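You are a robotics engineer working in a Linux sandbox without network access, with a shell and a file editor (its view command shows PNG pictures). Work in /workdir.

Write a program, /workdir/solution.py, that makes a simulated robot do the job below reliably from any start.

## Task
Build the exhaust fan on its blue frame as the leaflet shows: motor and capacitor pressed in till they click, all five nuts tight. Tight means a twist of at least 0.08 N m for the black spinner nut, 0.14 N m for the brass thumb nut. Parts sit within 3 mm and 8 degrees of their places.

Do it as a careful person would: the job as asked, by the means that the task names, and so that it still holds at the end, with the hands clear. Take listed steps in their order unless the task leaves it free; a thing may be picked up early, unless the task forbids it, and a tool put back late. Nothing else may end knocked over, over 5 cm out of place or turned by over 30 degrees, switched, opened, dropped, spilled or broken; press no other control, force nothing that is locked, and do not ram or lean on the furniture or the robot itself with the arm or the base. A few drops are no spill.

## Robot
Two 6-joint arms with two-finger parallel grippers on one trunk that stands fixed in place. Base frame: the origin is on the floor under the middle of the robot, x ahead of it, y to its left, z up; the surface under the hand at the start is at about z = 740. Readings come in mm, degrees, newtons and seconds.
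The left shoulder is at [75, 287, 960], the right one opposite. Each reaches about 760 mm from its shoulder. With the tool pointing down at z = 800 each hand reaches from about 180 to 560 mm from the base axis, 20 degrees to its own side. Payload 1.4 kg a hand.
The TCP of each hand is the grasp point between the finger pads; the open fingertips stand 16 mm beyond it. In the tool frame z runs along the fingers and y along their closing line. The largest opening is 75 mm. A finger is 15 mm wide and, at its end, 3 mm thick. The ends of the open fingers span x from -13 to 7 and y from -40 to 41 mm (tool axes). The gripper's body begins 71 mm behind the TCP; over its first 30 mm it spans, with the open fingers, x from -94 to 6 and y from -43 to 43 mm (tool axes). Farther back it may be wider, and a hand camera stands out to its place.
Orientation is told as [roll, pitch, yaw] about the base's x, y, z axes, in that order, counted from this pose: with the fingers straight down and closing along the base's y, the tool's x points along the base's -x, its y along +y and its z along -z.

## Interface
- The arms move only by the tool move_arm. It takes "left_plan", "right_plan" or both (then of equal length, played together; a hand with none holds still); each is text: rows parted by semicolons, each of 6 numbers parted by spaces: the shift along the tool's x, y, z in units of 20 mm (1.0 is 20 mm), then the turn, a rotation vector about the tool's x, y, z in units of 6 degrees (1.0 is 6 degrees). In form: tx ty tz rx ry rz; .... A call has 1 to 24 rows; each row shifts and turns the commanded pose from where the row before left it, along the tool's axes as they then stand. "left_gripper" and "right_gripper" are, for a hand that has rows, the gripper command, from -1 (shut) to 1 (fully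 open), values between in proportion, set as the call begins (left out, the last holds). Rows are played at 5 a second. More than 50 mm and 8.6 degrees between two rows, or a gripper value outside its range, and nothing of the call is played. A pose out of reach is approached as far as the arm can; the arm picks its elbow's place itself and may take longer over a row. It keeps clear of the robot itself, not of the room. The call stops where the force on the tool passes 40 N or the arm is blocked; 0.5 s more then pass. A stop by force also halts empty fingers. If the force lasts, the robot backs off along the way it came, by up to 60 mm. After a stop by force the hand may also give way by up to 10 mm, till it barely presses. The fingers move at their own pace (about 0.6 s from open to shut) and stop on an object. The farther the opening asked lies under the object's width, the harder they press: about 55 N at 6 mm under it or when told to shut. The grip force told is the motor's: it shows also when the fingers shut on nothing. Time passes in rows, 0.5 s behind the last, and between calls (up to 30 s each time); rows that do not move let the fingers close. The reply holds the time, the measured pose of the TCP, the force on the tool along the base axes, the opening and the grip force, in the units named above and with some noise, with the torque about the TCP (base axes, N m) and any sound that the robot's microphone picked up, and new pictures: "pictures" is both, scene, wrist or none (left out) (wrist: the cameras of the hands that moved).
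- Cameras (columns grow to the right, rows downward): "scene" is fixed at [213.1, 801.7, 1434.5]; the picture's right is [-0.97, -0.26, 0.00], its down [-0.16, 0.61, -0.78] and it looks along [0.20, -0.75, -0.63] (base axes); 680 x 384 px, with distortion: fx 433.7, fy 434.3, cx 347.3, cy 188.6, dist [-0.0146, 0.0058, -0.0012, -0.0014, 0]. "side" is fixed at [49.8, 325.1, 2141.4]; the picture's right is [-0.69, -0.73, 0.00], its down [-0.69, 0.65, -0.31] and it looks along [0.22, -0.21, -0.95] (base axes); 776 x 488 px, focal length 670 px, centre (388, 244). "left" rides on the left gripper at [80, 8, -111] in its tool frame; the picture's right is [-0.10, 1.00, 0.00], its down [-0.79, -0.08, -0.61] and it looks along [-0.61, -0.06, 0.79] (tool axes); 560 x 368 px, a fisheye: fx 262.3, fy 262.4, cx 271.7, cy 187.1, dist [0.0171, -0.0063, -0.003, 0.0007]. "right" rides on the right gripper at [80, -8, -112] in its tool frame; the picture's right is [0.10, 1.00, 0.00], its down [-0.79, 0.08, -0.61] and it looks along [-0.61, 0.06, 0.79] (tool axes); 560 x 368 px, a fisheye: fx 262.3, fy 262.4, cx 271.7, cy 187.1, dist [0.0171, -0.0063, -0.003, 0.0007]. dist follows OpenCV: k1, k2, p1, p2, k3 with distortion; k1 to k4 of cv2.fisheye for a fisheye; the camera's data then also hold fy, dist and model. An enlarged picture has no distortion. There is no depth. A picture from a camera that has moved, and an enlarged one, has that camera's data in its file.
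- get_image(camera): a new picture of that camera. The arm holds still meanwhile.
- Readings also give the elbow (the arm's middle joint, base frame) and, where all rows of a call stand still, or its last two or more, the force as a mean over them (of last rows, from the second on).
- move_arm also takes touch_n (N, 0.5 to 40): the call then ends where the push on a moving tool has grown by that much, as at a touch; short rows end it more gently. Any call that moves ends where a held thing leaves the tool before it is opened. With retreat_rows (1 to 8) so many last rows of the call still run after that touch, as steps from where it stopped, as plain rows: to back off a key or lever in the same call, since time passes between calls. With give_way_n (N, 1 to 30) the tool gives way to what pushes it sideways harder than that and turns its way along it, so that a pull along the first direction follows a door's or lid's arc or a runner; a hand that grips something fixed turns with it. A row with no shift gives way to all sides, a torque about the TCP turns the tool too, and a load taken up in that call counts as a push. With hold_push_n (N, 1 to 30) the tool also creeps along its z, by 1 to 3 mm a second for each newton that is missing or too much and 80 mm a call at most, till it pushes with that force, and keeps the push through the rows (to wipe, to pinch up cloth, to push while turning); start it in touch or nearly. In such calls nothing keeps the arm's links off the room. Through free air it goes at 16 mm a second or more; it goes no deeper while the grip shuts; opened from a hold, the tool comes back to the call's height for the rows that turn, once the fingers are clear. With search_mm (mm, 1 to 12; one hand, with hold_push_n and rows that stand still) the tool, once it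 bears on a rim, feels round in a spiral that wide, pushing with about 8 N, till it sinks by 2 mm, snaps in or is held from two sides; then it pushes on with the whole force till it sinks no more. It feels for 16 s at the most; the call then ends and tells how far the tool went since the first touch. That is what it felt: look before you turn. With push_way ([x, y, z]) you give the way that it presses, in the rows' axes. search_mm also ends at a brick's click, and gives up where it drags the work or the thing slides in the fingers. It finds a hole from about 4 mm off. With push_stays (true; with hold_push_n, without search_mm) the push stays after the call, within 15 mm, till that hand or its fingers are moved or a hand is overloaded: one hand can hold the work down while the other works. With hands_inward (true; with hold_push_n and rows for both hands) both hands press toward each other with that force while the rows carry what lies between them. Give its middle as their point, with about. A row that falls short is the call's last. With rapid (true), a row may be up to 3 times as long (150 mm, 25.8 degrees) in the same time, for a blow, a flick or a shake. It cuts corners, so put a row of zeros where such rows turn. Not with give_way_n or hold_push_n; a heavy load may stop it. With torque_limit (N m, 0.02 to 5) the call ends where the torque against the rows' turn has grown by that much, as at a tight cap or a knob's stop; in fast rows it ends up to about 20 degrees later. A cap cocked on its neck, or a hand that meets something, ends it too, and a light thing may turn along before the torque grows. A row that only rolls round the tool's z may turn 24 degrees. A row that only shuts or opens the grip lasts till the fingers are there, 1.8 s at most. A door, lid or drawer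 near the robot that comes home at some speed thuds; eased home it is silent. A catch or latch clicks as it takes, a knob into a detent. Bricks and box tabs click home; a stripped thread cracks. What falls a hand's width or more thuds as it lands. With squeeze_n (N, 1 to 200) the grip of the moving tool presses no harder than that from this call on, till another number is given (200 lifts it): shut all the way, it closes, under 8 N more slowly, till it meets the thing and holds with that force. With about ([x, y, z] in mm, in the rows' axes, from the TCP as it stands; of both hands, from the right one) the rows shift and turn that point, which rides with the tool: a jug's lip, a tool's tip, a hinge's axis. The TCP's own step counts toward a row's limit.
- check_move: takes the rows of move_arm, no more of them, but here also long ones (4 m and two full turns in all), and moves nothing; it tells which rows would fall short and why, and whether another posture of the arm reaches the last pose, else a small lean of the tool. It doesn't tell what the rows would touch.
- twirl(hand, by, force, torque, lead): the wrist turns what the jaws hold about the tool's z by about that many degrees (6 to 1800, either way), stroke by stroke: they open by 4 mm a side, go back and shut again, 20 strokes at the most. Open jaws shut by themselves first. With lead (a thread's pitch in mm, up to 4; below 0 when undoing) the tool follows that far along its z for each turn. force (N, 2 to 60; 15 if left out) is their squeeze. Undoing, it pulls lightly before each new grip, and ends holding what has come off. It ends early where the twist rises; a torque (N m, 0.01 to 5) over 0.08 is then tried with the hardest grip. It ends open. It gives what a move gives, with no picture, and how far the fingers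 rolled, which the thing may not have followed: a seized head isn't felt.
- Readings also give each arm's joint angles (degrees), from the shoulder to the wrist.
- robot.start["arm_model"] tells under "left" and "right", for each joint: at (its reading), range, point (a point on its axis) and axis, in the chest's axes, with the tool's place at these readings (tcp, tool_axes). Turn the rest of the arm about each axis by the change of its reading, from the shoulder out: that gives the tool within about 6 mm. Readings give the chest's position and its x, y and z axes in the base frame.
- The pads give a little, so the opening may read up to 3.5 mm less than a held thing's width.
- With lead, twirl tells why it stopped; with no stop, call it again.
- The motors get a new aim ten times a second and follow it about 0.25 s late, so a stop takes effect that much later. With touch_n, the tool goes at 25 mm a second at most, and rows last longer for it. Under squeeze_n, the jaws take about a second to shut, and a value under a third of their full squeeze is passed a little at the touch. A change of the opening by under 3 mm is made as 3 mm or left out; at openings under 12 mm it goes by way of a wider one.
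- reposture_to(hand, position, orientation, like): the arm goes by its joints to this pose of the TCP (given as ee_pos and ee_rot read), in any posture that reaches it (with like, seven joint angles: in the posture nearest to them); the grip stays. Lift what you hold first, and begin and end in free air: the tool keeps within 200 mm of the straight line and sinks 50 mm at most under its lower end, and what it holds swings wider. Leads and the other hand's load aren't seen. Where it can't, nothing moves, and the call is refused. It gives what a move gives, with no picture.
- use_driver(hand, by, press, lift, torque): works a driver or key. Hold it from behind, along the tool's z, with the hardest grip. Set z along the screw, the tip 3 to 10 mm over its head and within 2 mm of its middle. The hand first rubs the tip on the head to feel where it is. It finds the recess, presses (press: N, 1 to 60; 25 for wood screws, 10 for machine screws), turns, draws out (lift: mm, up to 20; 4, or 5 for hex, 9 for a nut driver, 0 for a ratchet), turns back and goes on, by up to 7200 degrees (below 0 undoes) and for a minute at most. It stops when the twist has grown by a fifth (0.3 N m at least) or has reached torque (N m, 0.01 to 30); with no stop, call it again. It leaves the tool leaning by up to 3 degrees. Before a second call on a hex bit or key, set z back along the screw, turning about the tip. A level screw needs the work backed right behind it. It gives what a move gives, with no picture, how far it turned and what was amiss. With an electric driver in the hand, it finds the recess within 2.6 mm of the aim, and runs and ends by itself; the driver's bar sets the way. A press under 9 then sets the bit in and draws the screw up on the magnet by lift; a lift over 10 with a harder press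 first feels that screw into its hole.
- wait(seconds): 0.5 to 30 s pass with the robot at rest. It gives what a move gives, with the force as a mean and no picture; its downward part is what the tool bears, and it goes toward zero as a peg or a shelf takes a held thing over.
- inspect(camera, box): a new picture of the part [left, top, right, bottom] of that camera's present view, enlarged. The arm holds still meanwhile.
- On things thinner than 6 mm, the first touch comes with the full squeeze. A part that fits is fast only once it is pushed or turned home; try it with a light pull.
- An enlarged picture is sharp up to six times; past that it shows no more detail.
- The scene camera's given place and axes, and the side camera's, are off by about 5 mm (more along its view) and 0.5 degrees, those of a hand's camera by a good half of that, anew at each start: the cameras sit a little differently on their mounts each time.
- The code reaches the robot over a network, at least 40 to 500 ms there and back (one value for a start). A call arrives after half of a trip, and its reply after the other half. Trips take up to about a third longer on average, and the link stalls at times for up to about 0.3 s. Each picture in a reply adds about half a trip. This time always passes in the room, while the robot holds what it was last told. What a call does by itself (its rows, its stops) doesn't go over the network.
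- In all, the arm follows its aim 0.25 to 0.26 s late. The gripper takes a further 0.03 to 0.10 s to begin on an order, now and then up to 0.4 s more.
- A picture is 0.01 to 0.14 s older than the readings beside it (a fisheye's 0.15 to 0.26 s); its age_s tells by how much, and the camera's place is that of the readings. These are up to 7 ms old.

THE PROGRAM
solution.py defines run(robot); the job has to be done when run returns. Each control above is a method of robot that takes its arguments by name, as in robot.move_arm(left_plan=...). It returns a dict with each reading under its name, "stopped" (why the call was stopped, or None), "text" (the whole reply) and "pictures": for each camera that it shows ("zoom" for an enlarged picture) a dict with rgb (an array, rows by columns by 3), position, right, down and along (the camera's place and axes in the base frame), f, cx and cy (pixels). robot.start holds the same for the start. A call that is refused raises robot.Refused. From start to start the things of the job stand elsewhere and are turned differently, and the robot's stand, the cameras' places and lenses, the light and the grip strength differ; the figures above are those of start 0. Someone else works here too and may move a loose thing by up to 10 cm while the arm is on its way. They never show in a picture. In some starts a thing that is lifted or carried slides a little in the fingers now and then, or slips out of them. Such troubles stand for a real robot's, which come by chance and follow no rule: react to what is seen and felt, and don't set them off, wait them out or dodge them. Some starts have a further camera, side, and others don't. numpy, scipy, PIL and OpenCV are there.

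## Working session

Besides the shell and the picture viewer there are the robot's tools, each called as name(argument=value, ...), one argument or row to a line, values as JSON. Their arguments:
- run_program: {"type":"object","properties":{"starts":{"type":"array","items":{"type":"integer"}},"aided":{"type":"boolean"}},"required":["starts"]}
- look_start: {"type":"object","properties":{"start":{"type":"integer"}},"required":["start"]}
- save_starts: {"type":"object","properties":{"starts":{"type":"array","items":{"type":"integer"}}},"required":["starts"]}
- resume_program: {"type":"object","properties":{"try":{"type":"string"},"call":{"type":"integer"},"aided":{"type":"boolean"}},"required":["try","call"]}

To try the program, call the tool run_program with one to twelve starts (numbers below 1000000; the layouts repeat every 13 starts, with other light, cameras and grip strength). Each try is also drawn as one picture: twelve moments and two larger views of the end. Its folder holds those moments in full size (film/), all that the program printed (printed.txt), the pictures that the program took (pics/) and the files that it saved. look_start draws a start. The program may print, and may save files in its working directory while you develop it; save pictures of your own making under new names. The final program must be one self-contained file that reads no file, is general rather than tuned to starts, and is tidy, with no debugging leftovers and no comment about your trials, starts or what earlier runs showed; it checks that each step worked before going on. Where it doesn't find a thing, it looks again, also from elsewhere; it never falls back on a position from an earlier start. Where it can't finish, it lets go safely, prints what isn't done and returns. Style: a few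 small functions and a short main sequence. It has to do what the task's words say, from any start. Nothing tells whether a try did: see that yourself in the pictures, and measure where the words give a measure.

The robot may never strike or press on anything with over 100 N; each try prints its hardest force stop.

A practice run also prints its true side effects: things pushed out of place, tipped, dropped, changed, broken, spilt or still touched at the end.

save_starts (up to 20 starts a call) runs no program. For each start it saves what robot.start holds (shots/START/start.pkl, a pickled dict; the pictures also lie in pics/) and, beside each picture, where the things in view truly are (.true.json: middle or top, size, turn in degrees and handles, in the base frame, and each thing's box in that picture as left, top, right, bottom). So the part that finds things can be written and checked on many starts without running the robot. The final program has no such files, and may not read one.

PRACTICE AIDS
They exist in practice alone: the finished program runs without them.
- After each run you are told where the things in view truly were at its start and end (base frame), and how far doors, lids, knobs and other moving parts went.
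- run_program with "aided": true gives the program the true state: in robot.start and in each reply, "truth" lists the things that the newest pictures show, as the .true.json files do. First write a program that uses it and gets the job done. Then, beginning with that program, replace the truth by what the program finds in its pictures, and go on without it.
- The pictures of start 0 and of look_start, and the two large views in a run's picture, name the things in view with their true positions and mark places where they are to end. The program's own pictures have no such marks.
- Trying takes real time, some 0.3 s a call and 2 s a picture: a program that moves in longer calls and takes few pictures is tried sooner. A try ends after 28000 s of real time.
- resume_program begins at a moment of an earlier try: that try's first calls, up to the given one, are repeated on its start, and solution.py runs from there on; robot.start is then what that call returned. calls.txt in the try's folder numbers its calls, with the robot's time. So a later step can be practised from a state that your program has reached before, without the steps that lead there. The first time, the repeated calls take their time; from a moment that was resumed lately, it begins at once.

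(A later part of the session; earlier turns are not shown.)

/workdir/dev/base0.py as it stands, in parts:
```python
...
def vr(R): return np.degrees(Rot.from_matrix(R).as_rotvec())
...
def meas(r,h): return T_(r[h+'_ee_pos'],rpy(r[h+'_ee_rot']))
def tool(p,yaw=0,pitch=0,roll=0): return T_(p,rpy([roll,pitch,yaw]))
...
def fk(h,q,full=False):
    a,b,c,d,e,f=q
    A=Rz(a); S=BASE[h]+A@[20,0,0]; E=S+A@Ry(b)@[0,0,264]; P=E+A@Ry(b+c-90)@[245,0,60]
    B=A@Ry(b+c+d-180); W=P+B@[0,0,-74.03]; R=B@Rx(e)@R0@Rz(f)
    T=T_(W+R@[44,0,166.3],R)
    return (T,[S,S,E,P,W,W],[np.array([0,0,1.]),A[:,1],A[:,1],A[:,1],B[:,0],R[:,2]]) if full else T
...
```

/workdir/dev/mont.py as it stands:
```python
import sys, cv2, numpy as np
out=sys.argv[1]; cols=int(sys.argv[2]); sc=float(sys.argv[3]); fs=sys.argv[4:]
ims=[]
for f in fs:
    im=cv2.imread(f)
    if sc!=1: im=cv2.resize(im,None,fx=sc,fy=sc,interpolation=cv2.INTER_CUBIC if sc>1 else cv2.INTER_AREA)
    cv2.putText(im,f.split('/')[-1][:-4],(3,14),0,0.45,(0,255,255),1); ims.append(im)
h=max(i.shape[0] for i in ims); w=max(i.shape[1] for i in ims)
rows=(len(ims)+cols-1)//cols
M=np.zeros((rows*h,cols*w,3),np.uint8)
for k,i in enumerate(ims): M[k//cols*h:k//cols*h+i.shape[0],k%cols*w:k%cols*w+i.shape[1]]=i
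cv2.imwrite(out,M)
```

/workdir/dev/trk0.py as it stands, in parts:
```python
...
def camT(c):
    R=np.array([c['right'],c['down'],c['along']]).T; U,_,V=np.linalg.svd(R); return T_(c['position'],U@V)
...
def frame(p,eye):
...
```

View /workdir/v/m.png

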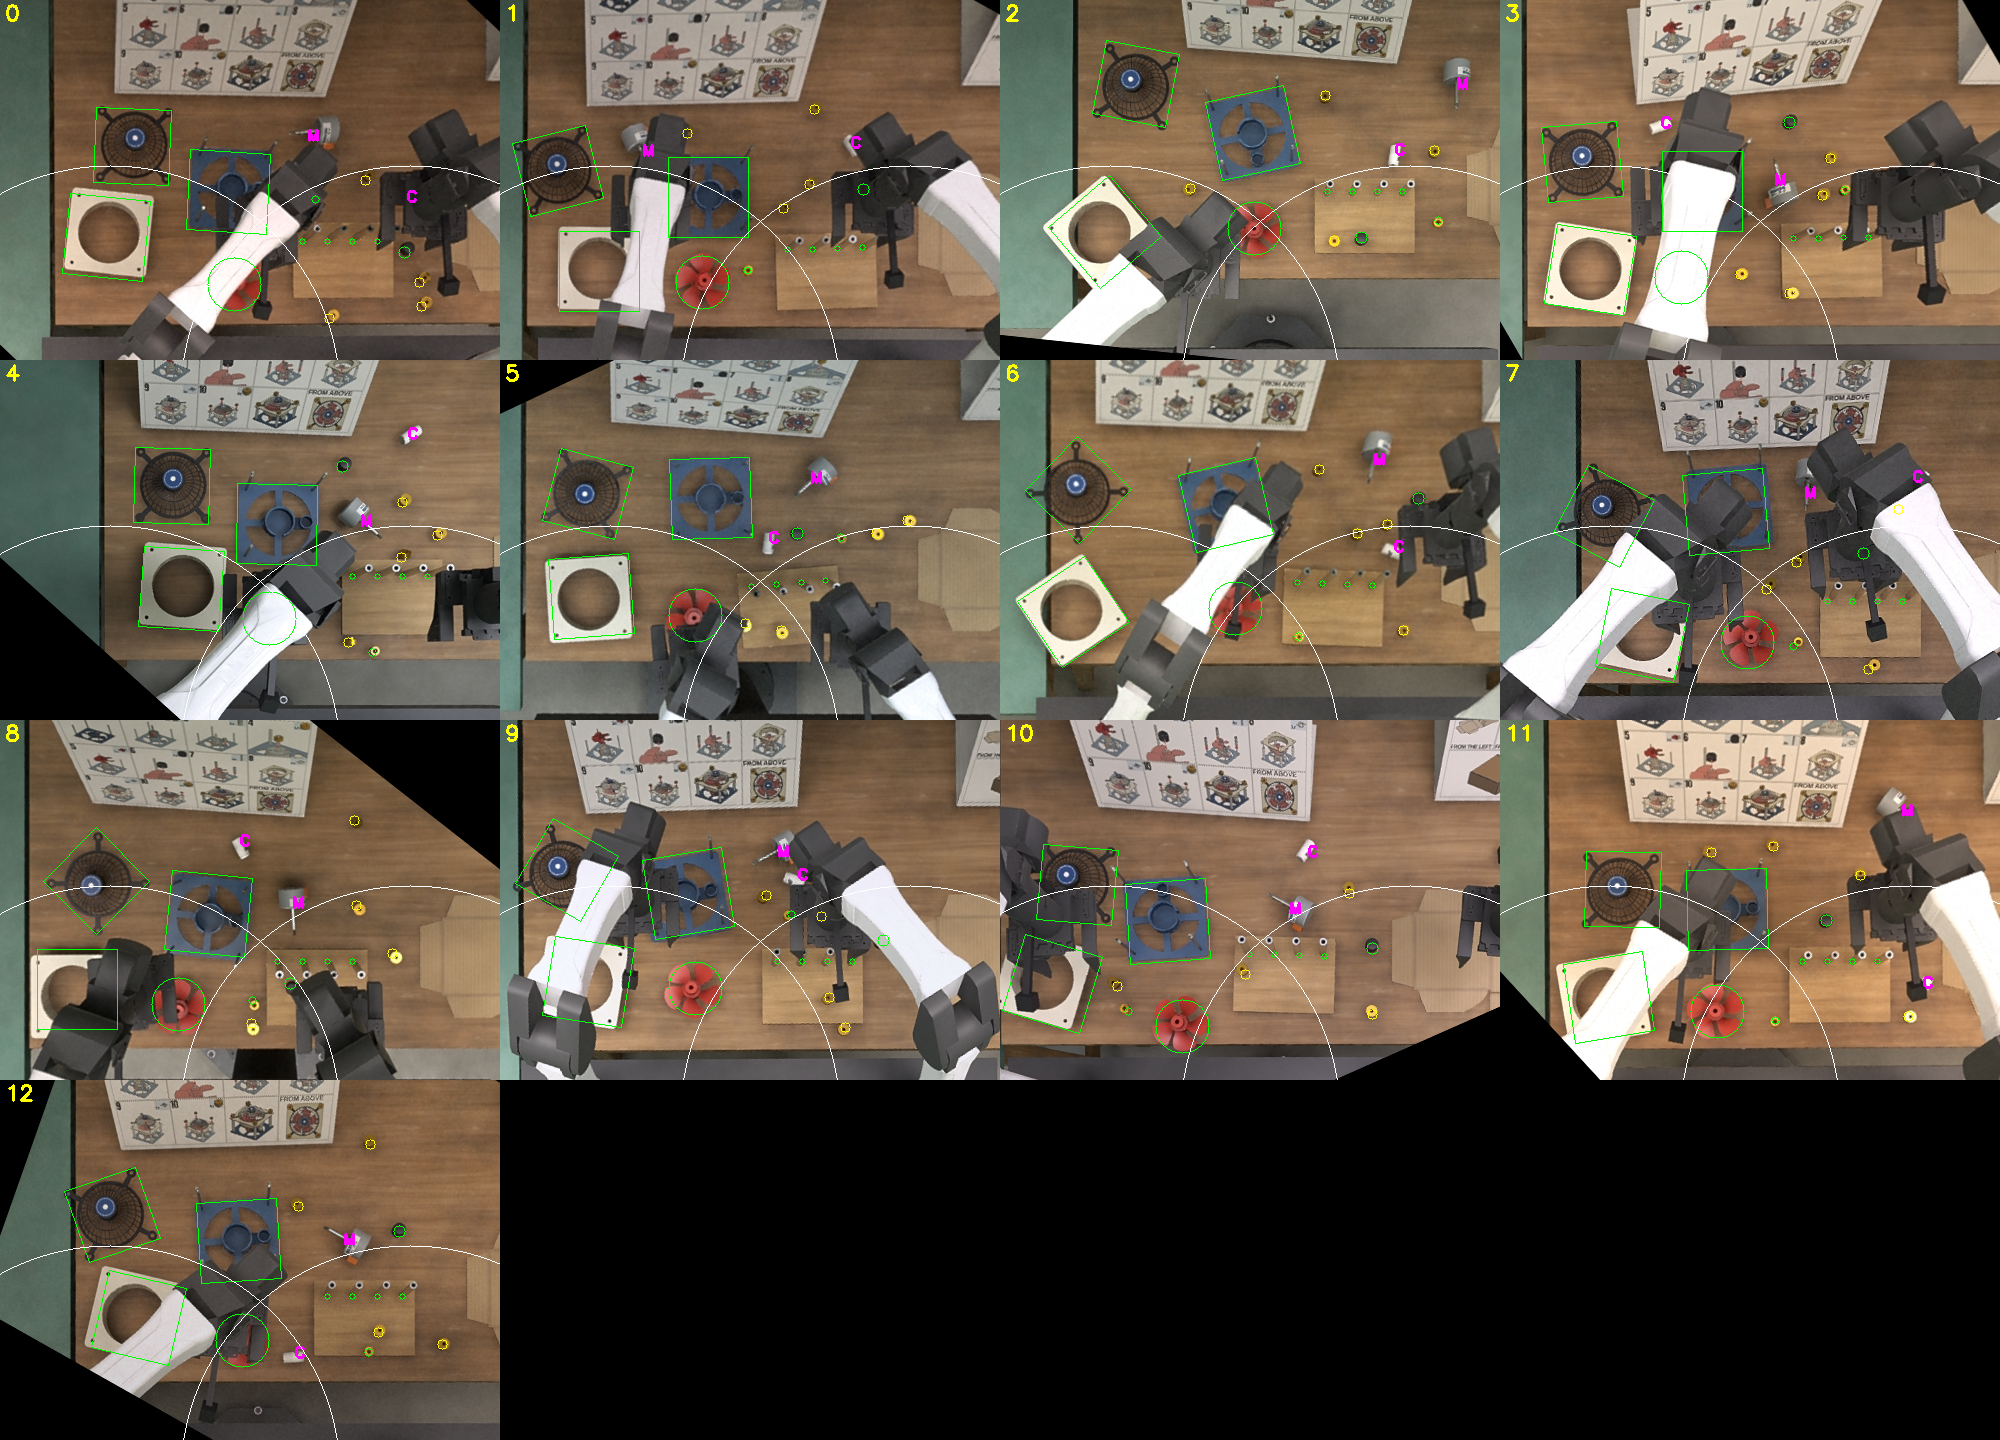

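```bash
cd /workdir; cat dev/calfit.py | head -70; python3 - <<'E'
import sys,pickle,numpy as np
sys.path.insert(0,'dev')
from trk0 import *
np.set_printoptions(suppress=True,precision=2,linewidth=150)
for run in['005_start0','007_start0']:
  L=pickle.load(open(f'runs/{run}/log.pkl','rb'))
  for n,k,cmd,r in L:
    if 'left_ee_pos' in r: last=r
    for key,c in r.get('pictures',{}).items():
        h=k.get('camera',key) if key=='zoom' else key
        if h in('left','right'):
            M=np.linalg.inv(meas(last,h))@camT(c); print(run,n,key,h,M[:3,3],vr(M[:3,:3]),last[h+'_joint angles'],c.get('age_s'))
E
```

```text
import sys; sys.path.insert(0,'dev')
from trk0 import *
from scipy.optimize import least_squares
np.set_printoptions(precision=2,suppress=True,linewidth=200)
out=pickle.load(open('v/cal.pkl','rb'))
def torques(h,q):
    T,P,A=fk(h,q,True); g=np.array([0,0,-9.81e-3])
    hand=(T@[-40,0,-100,1])[:3]
    ms=[(1.5,(P[1]+P[2])/2,1),(1.0,(P[2]+P[3])/2,2),(.45,(P[3]+P[4])/2,3),(.4,(T@[-44,0,-150,1])[:3],4),(.6,hand,5)]
    return np.array([sum(np.cross(c-P[j],m*g)@A[j] for m,c,k in ms if k>=j) for j in range(6)])
def fit(F,D,use):
    h=D[0]['h']; Q=[ik(h,d['M']) for d in D]; TQ=[torques(h,q) for q in Q]; E=[ik(h,d['cmd'])-q for d,q in zip(D,Q)]
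    M0=np.mean([np.linalg.inv(d['M'])@d['C'] for d in D],0); U,_,V=np.linalg.svd(M0[:3,:3]); M0[:3,:3]=U@V
    def res(x,raw=False):
        o=[]
        for d,q,t,e in zip(D,Q,TQ,E):
            qq=q+x[:6]
            if 'g' in use: qq=qq+x[15:21]*t
            if 's' in use: qq=qq+x[21:27]*np.tanh(t/.05)
            if 'e' in use: qq=qq+x[27:33]*np.tanh(e/np.array([.1,.1,.1,.3,.2,.3]))
            if 'k' in use: qq=qq+x[33:39]*(q-np.mean(Q,0))/57
            T=fk(h,qq)
            if 'b' in use: T=T_(BASE[h]+x[39:42],rv([x[42],x[43],0]))@T_(-BASE[h],np.eye(3))@T
            C=bump(M0,x[6:12]); Ct=bump(F,np.r_[x[12:14],0,0,0,x[14]])@np.linalg.inv(d['X'])@np.linalg.inv(C)
            o.append(np.r_[Ct[:3,3]-T[:3,3],vr(Ct[:3,:3]@T[:3,:3].T)*(1 if raw else 3)])
        return np.array(o) if raw else np.r_[np.ravel(o),x[:12]*.05,x[12:15]*1,x[15:]*.1]
    x=least_squares(res,np.zeros(44)).x
    print(h,use.ljust(5),'rms',res(x,True).std(0),'off',x[:6],'cam',x[6:12],*[f'\n        {k} {x[a:b]}' for k,a,b in(('g',15,21),('s',21,27),('e',27,33),('k',33,39),('b',39,44)) if k in use and len(use)>2])
for run,(F,D) in out.items():
    for h in('left','right'):
        for use in sys.argv[1:]: fit(F,[d for d in D if d['h']==h],use)
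005_start0 get_image right right [  80.33   -7.47 -112.02] [-30.7  -27.65  81.11] [21.3, 38.0, 0.0, 76.4, 46.3, 93.4, 11.3] 0.212
005_start0 inspect zoom right [  80.33   -7.47 -112.02] [-30.71 -27.65  81.11] [21.3, 38.0, 0.0, 76.4, 46.3, 93.4, 11.3] 0.209
005_start0 inspect zoom right [  80.33   -7.47 -112.02] [-30.71 -27.65  81.11] [21.3, 38.0, 0.0, 76.4, 46.3, 93.4, 11.3] 0.206
005_start0 inspect zoom right [  80.33   -7.47 -112.02] [-30.71 -27.65  81.11] [21.3, 38.0, 0.0, 76.4, 46.3, 93.4, 11.3] 0.236
005_start0 get_image right right [  80.     -7.43 -111.83] [-30.65 -27.64  81.09] [21.8, 49.0, 0.0, 69.4, 37.4, 87.1, -6.7] 0.22
005_start0 inspect zoom right [  79.84   -7.44 -111.64] [-30.66 -27.64  81.07] [21.8, 49.0, 0.0, 69.4, 37.4, 87.1, -6.7] 0.217
005_start0 inspect zoom right [  79.84   -7.44 -111.64] [-30.67 -27.63  81.06] [21.8, 49.0, 0.0, 69.4, 37.4, 87.1, -6.7] 0.214
005_start0 get_image right right [  80.59   -7.63 -112.07] [-30.6  -27.58  81.08] [1.5, 34.8, 0.0, 96.1, 39.1, 90.5, 2.0] 0.228
005_start0 inspect zoom right [  80.59   -7.63 -112.07] [-30.61 -27.58  81.06] [1.5, 34.8, 0.0, 96.1, 39.1, 90.5, 2.0] 0.225
005_start0 get_image right right [  80.68   -7.65 -112.13] [-30.59 -27.69  81.06] [15.6, 26.9, 0.0, 96.3, 56.9, 90.2, 15.0] 0.214
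005_start0 inspect zoom right [  80.68   -7.65 -112.13] [-30.59 -27.69  81.07] [15.6, 26.9, 0.0, 96.3, 56.9, 90.2, 15.0] 0.234
005_start0 inspect zoom right [  80.68   -7.65 -112.13] [-30.59 -27.69  81.07] [15.6, 26.9, 0.0, 96.3, 56.9, 90.2, 15.0] 0.231
005_start0 inspect zoom right [  80.68   -7.65 -112.13] [-30.59 -27.69  81.08] [15.6, 26.9, 0.0, 96.3, 56.9, 90.2, 15.0] 0.219
005_start0 get_image right right [  80.52   -7.87 -111.75] [-30.65 -27.61  81.06] [-4.0, 16.0, 0.0, 128.3, 36.1, 90.4, -3.5] 0.214
005_start0 inspect zoom right [  80.52   -8.07 -111.65] [-30.66 -27.62  81.06] [-4.0, 16.0, 0.0, 128.3, 36.1, 90.4, -3.5] 0.235
005_start0 inspect zoom right [  80.52   -8.07 -111.65] [-30.68 -27.63  81.04] [-4.0, 16.0, 0.0, 128.3, 36.1, 90.4, -3.5] 0.232
005_start0 get_image left left [  78.43    8.01 -111.67] [-28.5  -31.28  91.7 ] [42.4, 27.9, 0.0, 96.9, 55.5, 89.8, 21.8] 0.191
005_start0 inspect zoom left [  78.34    8.04 -111.67] [-28.5  -31.29  91.69] [42.4, 27.9, 0.0, 96.9, 55.5, 89.8, 21.8] 0.179
005_start0 inspect zoom left [  78.34    8.04 -111.67] [-28.5  -31.29  91.69] [42.4, 27.9, 0.0, 96.9, 55.5, 89.8, 21.8] 0.166
005_start0 get_image left left [  78.77    7.68 -111.84] [-28.43 -31.3   91.79] [-0.3, 21.5, 0.0, 96.9, 61.1, 90.4, 0.2] 0.174
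005_start0 inspect zoom left [  78.77    7.68 -111.94] [-28.36 -31.32  91.79] [-0.3, 21.5, 0.0, 96.9, 61.1, 90.4, 0.2] 0.184
005_start0 inspect zoom left [  78.87    7.68 -111.94] [-28.34 -31.33  91.78] [-0.3, 21.5, 0.0, 96.9, 61.1, 90.4, 0.2] 0.181
005_start0 get_image left left [  78.51    7.73 -111.  ] [-28.47 -31.36  91.74] [5.4, 43.3, 0.0, 66.6, 55.4, 90.9, 4.6] 0.167
005_start0 inspect zoom left [  78.51    7.73 -111.  ] [-28.47 -31.36  91.73] [5.4, 43.3, 0.0, 66.6, 55.4, 90.9, 4.6] 0.164
005_start0 inspect zoom left [  78.51    7.73 -111.  ] [-28.47 -31.36  91.73] [5.4, 43.3, 0.0, 66.6, 55.4, 90.9, 4.6] 0.184
005_start0 get_image left left [  78.87    8.37 -111.15] [-28.38 -31.24  91.72] [30.2, 49.0, 0.0, 58.9, 61.4, 90.3, 0.4] 0.194
005_start0 inspect zoom left [  78.94    8.32 -111.26] [-28.36 -31.23  91.74] [30.2, 49.0, 0.0, 58.9, 61.4, 90.3, 0.4] 0.191
005_start0 inspect zoom left [  78.94    8.32 -111.26] [-28.36 -31.23  91.74] [30.2, 49.0, 0.0, 58.9, 61.4, 90.3, 0.4] 0.165
005_start0 get_image right right [  79.66   -7.43 -111.02] [-30.81 -27.78  80.92] [27.2, -19.6, 0.0, 126.1, 33.1, 59.5, -29.7] 0.218
005_start0 inspect zoom right [  79.75   -7.68 -110.68] [-30.93 -27.82  80.79] [27.2, -19.6, 0.0, 126.1, 33.1, 59.5, -29.7] 0.216
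007_start0 inspect zoom left [  79.29    6.2  -111.49] [-28.54 -31.27  91.76] [-28.5, 15.4, 0.0, 105.1, 59.6, 90.1, 31.8] 0.169
007_start0 inspect zoom left [  79.41    6.29 -111.38] [-28.51 -31.31  91.72] [-28.3, 15.5, 0.0, 105.0, 59.7, 90.2, 31.8] 0.174
007_start0 inspect zoom left [  79.41    6.29 -111.38] [-28.51 -31.31  91.72] [-28.3, 15.5, 0.0, 105.0, 59.7, 90.2, 31.8] 0.195
007_start0 inspect zoom left [  79.41    6.29 -111.28] [-28.55 -31.37  91.68] [-28.3, 15.5, 0.0, 104.9, 59.7, 90.2, 31.8] 0.166
007_start0 inspect zoom left [  79.41    6.29 -111.28] [-28.54 -31.37  91.68] [-28.3, 15.5, 0.0, 104.9, 59.7, 90.2, 31.8] 0.173
007_start0 inspect zoom left [  79.29    6.48 -111.48] [-28.54 -31.33  91.71] [-28.3, 15.6, 0.0, 104.9, 59.6, 90.2, 31.8] 0.191
007_start0 inspect zoom left [  79.24    6.39 -111.48] [-28.53 -31.34  91.71] [-28.3, 15.6, 0.0, 104.9, 59.6, 90.2, 31.8] 0.196
007_start0 inspect zoom right [  80.51   -7.64 -111.94] [-30.63 -27.55  81.05] [-8.0, -12.1, 0.0, 115.4, 77.2, 90.0, -7.5] 0.21
007_start0 inspect zoom right [  80.63   -7.56 -111.94] [-30.64 -27.61  81.12] [-7.9, -12.1, 0.0, 115.3, 77.2, 90.0, -7.5] 0.215
007_start0 inspect zoom right [  80.63   -7.56 -111.94] [-30.64 -27.61  81.11] [-7.9, -12.1, 0.0, 115.3, 77.2, 90.0, -7.5] 0.212
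007_start0 inspect zoom right [  80.44   -7.66 -111.88] [-30.61 -27.61  81.08] [-7.9, -12.2, 0.0, 115.4, 77.2, 90.0, -7.5] 0.227
007_start0 inspect zoom right [  80.44   -7.66 -111.88] [-30.61 -27.6   81.08] [-7.9, -12.2, 0.0, 115.4, 77.2, 90.0, -7.5] 0.221
007_start0 inspect zoom right [  80.44   -7.86 -111.62] [-30.62 -27.61  81.05] [-7.9, -12.4, 0.0, 115.4, 77.2, 90.0, -7.5] 0.216
007_start0 inspect zoom right [  80.44   -7.86 -111.62] [-30.62 -27.61  81.05] [-7.9, -12.4, 0.0, 115.4, 77.2, 90.0, -7.5] 0.223
007_start0 inspect zoom right [  79.5    -7.38 -111.42] [-30.63 -27.69  81.08] [11.2, -18.3, 0.0, 129.3, 46.2, 45.1, -58.5] 0.227
007_start0 inspect zoom right [  79.52   -7.3  -111.42] [-30.63 -27.75  81.09] [11.1, -18.3, 0.0, 129.3, 46.2, 45.0, -58.6] 0.213
007_start0 inspect zoom right [  79.55   -7.07 -111.58] [-30.64 -27.74  81.13] [11.1, -18.3, 0.0, 129.2, 46.2, 45.0, -58.6] 0.213
007_start0 inspect zoom right [  79.55   -7.07 -111.58] [-30.65 -27.75  81.1 ] [11.1, -18.3, 0.0, 129.2, 46.2, 45.0, -58.7] 0.232
```

```bash
cd /workdir
cat > src/10_geometry.py <<'E'
"""Builds the exhaust fan on its blue frame. Lengths are in mm, angles in degrees, poses are 4 x 4."""
import itertools

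import cv2
import numpy as np
from scipy.optimize import least_squares
from scipy.spatial import ConvexHull

# ---------------------------------------------------------------- poses and arm kinematics

TABLE = 740.0
UP = np.array([0.0, 0.0, 1.0])
FINGERS_DOWN = np.diag([-1.0, 1.0, -1.0])
SHOULDER = {"left": np.array([60.0, 300.0, 960.0]), "right": np.array([60.0, -300.0, 960.0])}
UPPER_ARM, FOREARM, WRIST_LINK, WRIST_TO_TCP = 264.0, (245.0, 0.0, 60.0), 74.03, (44.0, 0.0, 166.3)
JOINT_LOW = np.array([-140, -88, 22, -88, -88, -118])
JOINT_HIGH = np.array([140, 118, 175, 88, 88, 118])


class Trouble(Exception):
    """A step did not work out."""


def norm(v, axis=None):
    return np.linalg.norm(v, axis=axis)


def unit(v):
    return np.asarray(v, float) / (norm(v) + 1e-12)


def wrap(angle, period=360):
    return (angle + period / 2) % period - period / 2


def turn(x=0.0, y=0.0, z=0.0):
    """The rotation matrix of a rotation vector."""
    return cv2.Rodrigues(np.radians([float(x), float(y), float(z)]))[0]


def turn_of(rotation):
    return np.degrees(cv2.Rodrigues(np.ascontiguousarray(rotation[:3, :3]))[0].ravel())


def angle_between(a, b):
    return np.degrees(np.arccos(np.clip(unit(a) @ unit(b), -1, 1)))


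def bearing(v):
    return np.degrees(np.arctan2(v[1], v[0]))


def pose(position=(0, 0, 0), rotation=np.eye(3)):
    result = np.eye(4)
    result[:3, :3], result[:3, 3] = rotation, position
    return result


def inverse(p):
    return pose(-p[:3, :3].T @ p[:3, 3], p[:3, :3].T)


def carry(p, points):
    return np.asarray(points, float) @ p[:3, :3].T + p[:3, 3]


def moved(p, change):
    """The pose shifted by change[:3] and turned about its origin by change[3:], both in the outer axes."""
    return pose(p[:3, 3] + change[:3], turn(*change[3:]) @ p[:3, :3])


def raised(p, height):
    return moved(p, height * UP)


def change_to(goal, start):
    return np.r_[goal[:3, 3] - start[:3, 3], turn_of(goal[:3, :3] @ start[:3, :3].T)]


def tool_axes(yaw, lean=0.0):
    """Fingers down, leaning toward the bearing yaw; the hand's camera is on the opposite side."""
    return turn(z=yaw) @ turn(y=-lean) @ FINGERS_DOWN


def forward(side, joints):
    a, b, c, d, e, f = joints
    swing = turn(z=a)
    wrist_axes = turn(y=b + c + d - 180)
    wrist = [20, 0, 0] + turn(y=b)[:, 2] * UPPER_ARM + turn(y=b + c - 90) @ FOREARM - wrist_axes[:, 2] * WRIST_LINK
    axes = swing @ wrist_axes @ turn(x=e) @ FINGERS_DOWN @ turn(z=f)
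    return pose(SHOULDER[side] + swing @ wrist + axes @ WRIST_TO_TCP, axes)


def joints_for(side, tool):
    """The joint angles for a tool pose; beyond the arm's reach the elbow comes out straight."""
    wrist = tool[:3, 3] - tool[:3, :3] @ WRIST_TO_TCP - SHOULDER[side]
    a = bearing(wrist)
    unswing = turn(z=-a)
    axes = unswing @ tool[:3, :3]
    e = np.degrees(np.arcsin(np.clip(axes[1, 2], -1, 1)))
    pitch = bearing((-axes[2, 2], -axes[0, 2]))
    wrist_axes = turn(y=pitch)
    f = bearing(((wrist_axes @ turn(x=e) @ FINGERS_DOWN).T @ axes)[:, 0])
    x, _, z = unswing @ wrist + wrist_axes[:, 2] * WRIST_LINK - [20, 0, 0]
    forearm = np.hypot(FOREARM[0], FOREARM[2])
    bend = np.arccos(np.clip((x * x + z * z - UPPER_ARM ** 2 - forearm ** 2) / (2 * UPPER_ARM * forearm), -1, 1))
    b = bearing((z, x)) - bearing((UPPER_ARM + forearm * np.cos(bend), forearm * np.sin(bend)))
    c = np.degrees(bend) + bearing(FOREARM[::2])
    return np.array([a, b, c, pitch + 180 - b - c, e, f])
E
cat > /tmp/t.py <<'E'
import sys; sys.path.insert(0,'/workdir/dev')
exec(open('/workdir/src/10_geometry.py').read())
import base0,time
q=np.array([10,30,80,50,10,20.])
T=forward('left',q); print(abs(T-base0.fk('left',q)).max(), joints_for('left',T))
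t=time.time()
for i in range(1000): joints_for('left',T)
print(time.time()-t)
E
python3 /tmp/t.py; python3 dev/mont.py v/m.png 3 1 runs/005_start0/pics/0{04,21,26,27,32,37}_zoom.png
```

```text
5.684341886080802e-14 [10. 30. 80. 50. 10. 20.]
0.05608510971069336
```

View /workdir/v/m.png

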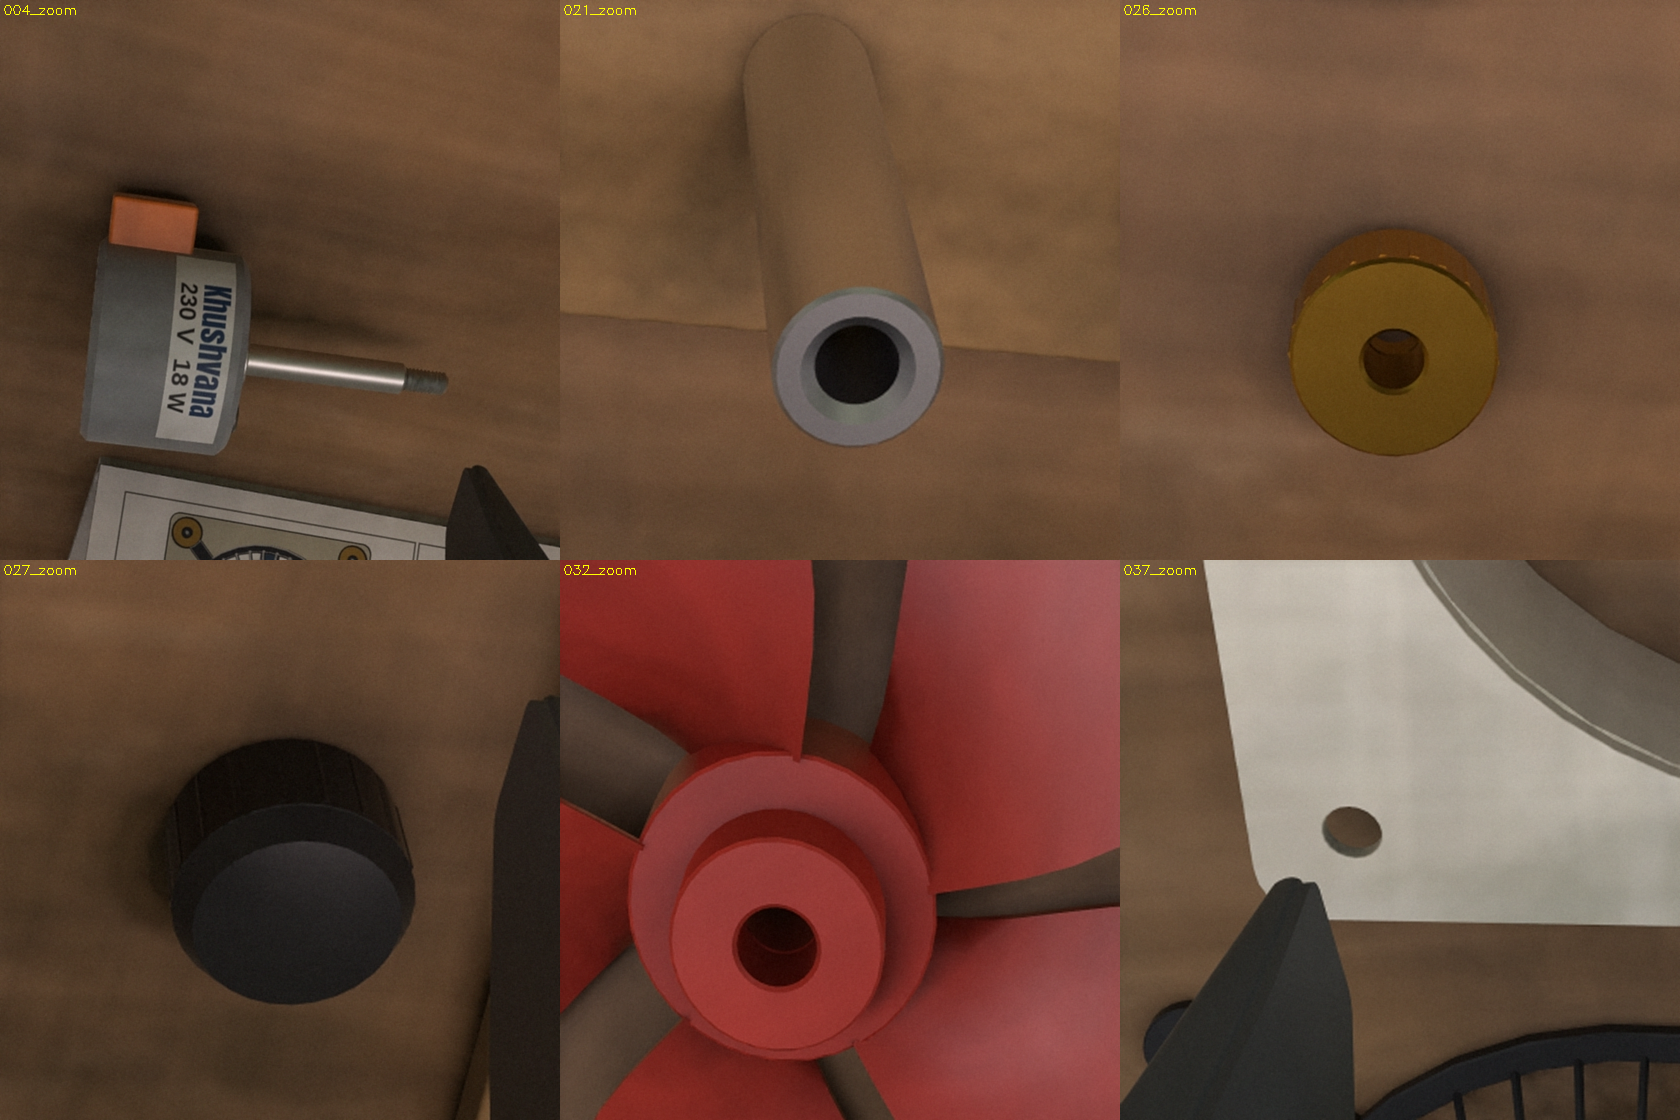

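```bash
cd /workdir; ls runs/007_start0/pics | grep zoom.png | tr '\n' ' '; cat runs/007_start0/calls.txt | cut -c1-150 | head -30; python3 - <<'E'
import cv2,glob,numpy as np
fs=sorted(glob.glob('runs/007_start0/pics/*_zoom.png'))[:6]
ims=[(255*(cv2.imread(f)/255.)**.55).astype(np.uint8) for f in fs]
ims=[cv2.copyMakeBorder(i,0,560-i.shape[0],0,560-i.shape[1],0) for i in ims]
cv2.imwrite('v/m.png',np.vstack([np.hstack(ims[:3]),np.hstack(ims[3:6])]))
E
```

```text
005_zoom.png 007_zoom.png 008_zoom.png 011_zoom.png 012_zoom.png 014_zoom.png 015_zoom.png 019_zoom.png 021_zoom.png 022_zoom.png 025_zoom.png 026_zoom.png 028_zoom.png 029_zoom.png 035_zoom.png 037_zoom.png 040_zoom.png 042_zoom.png 1 2.4 s move_arm
2 6.6 s move_arm
3 8.4 s move_arm
4 8.5 s inspect
5 10.6 s move_arm
6 10.6 s inspect
7 10.7 s inspect
8 12.8 s move_arm
9 12.9 s inspect
10 13.0 s inspect
11 15.1 s move_arm
12 15.1 s inspect
13 15.4 s inspect
14 18.1 s move_arm
15 19.8 s move_arm
16 19.9 s inspect
17 21.9 s move_arm
18 22.0 s inspect
19 22.2 s inspect
20 24.2 s move_arm
21 24.3 s inspect
22 24.5 s inspect
23 26.5 s move_arm
24 26.6 s inspect
25 26.7 s inspect
26 29.4 s move_arm
27 32.8 s move_arm
28 37.4 s move_arm
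29 37.5 s inspect
30 40.7 s move_arm
```

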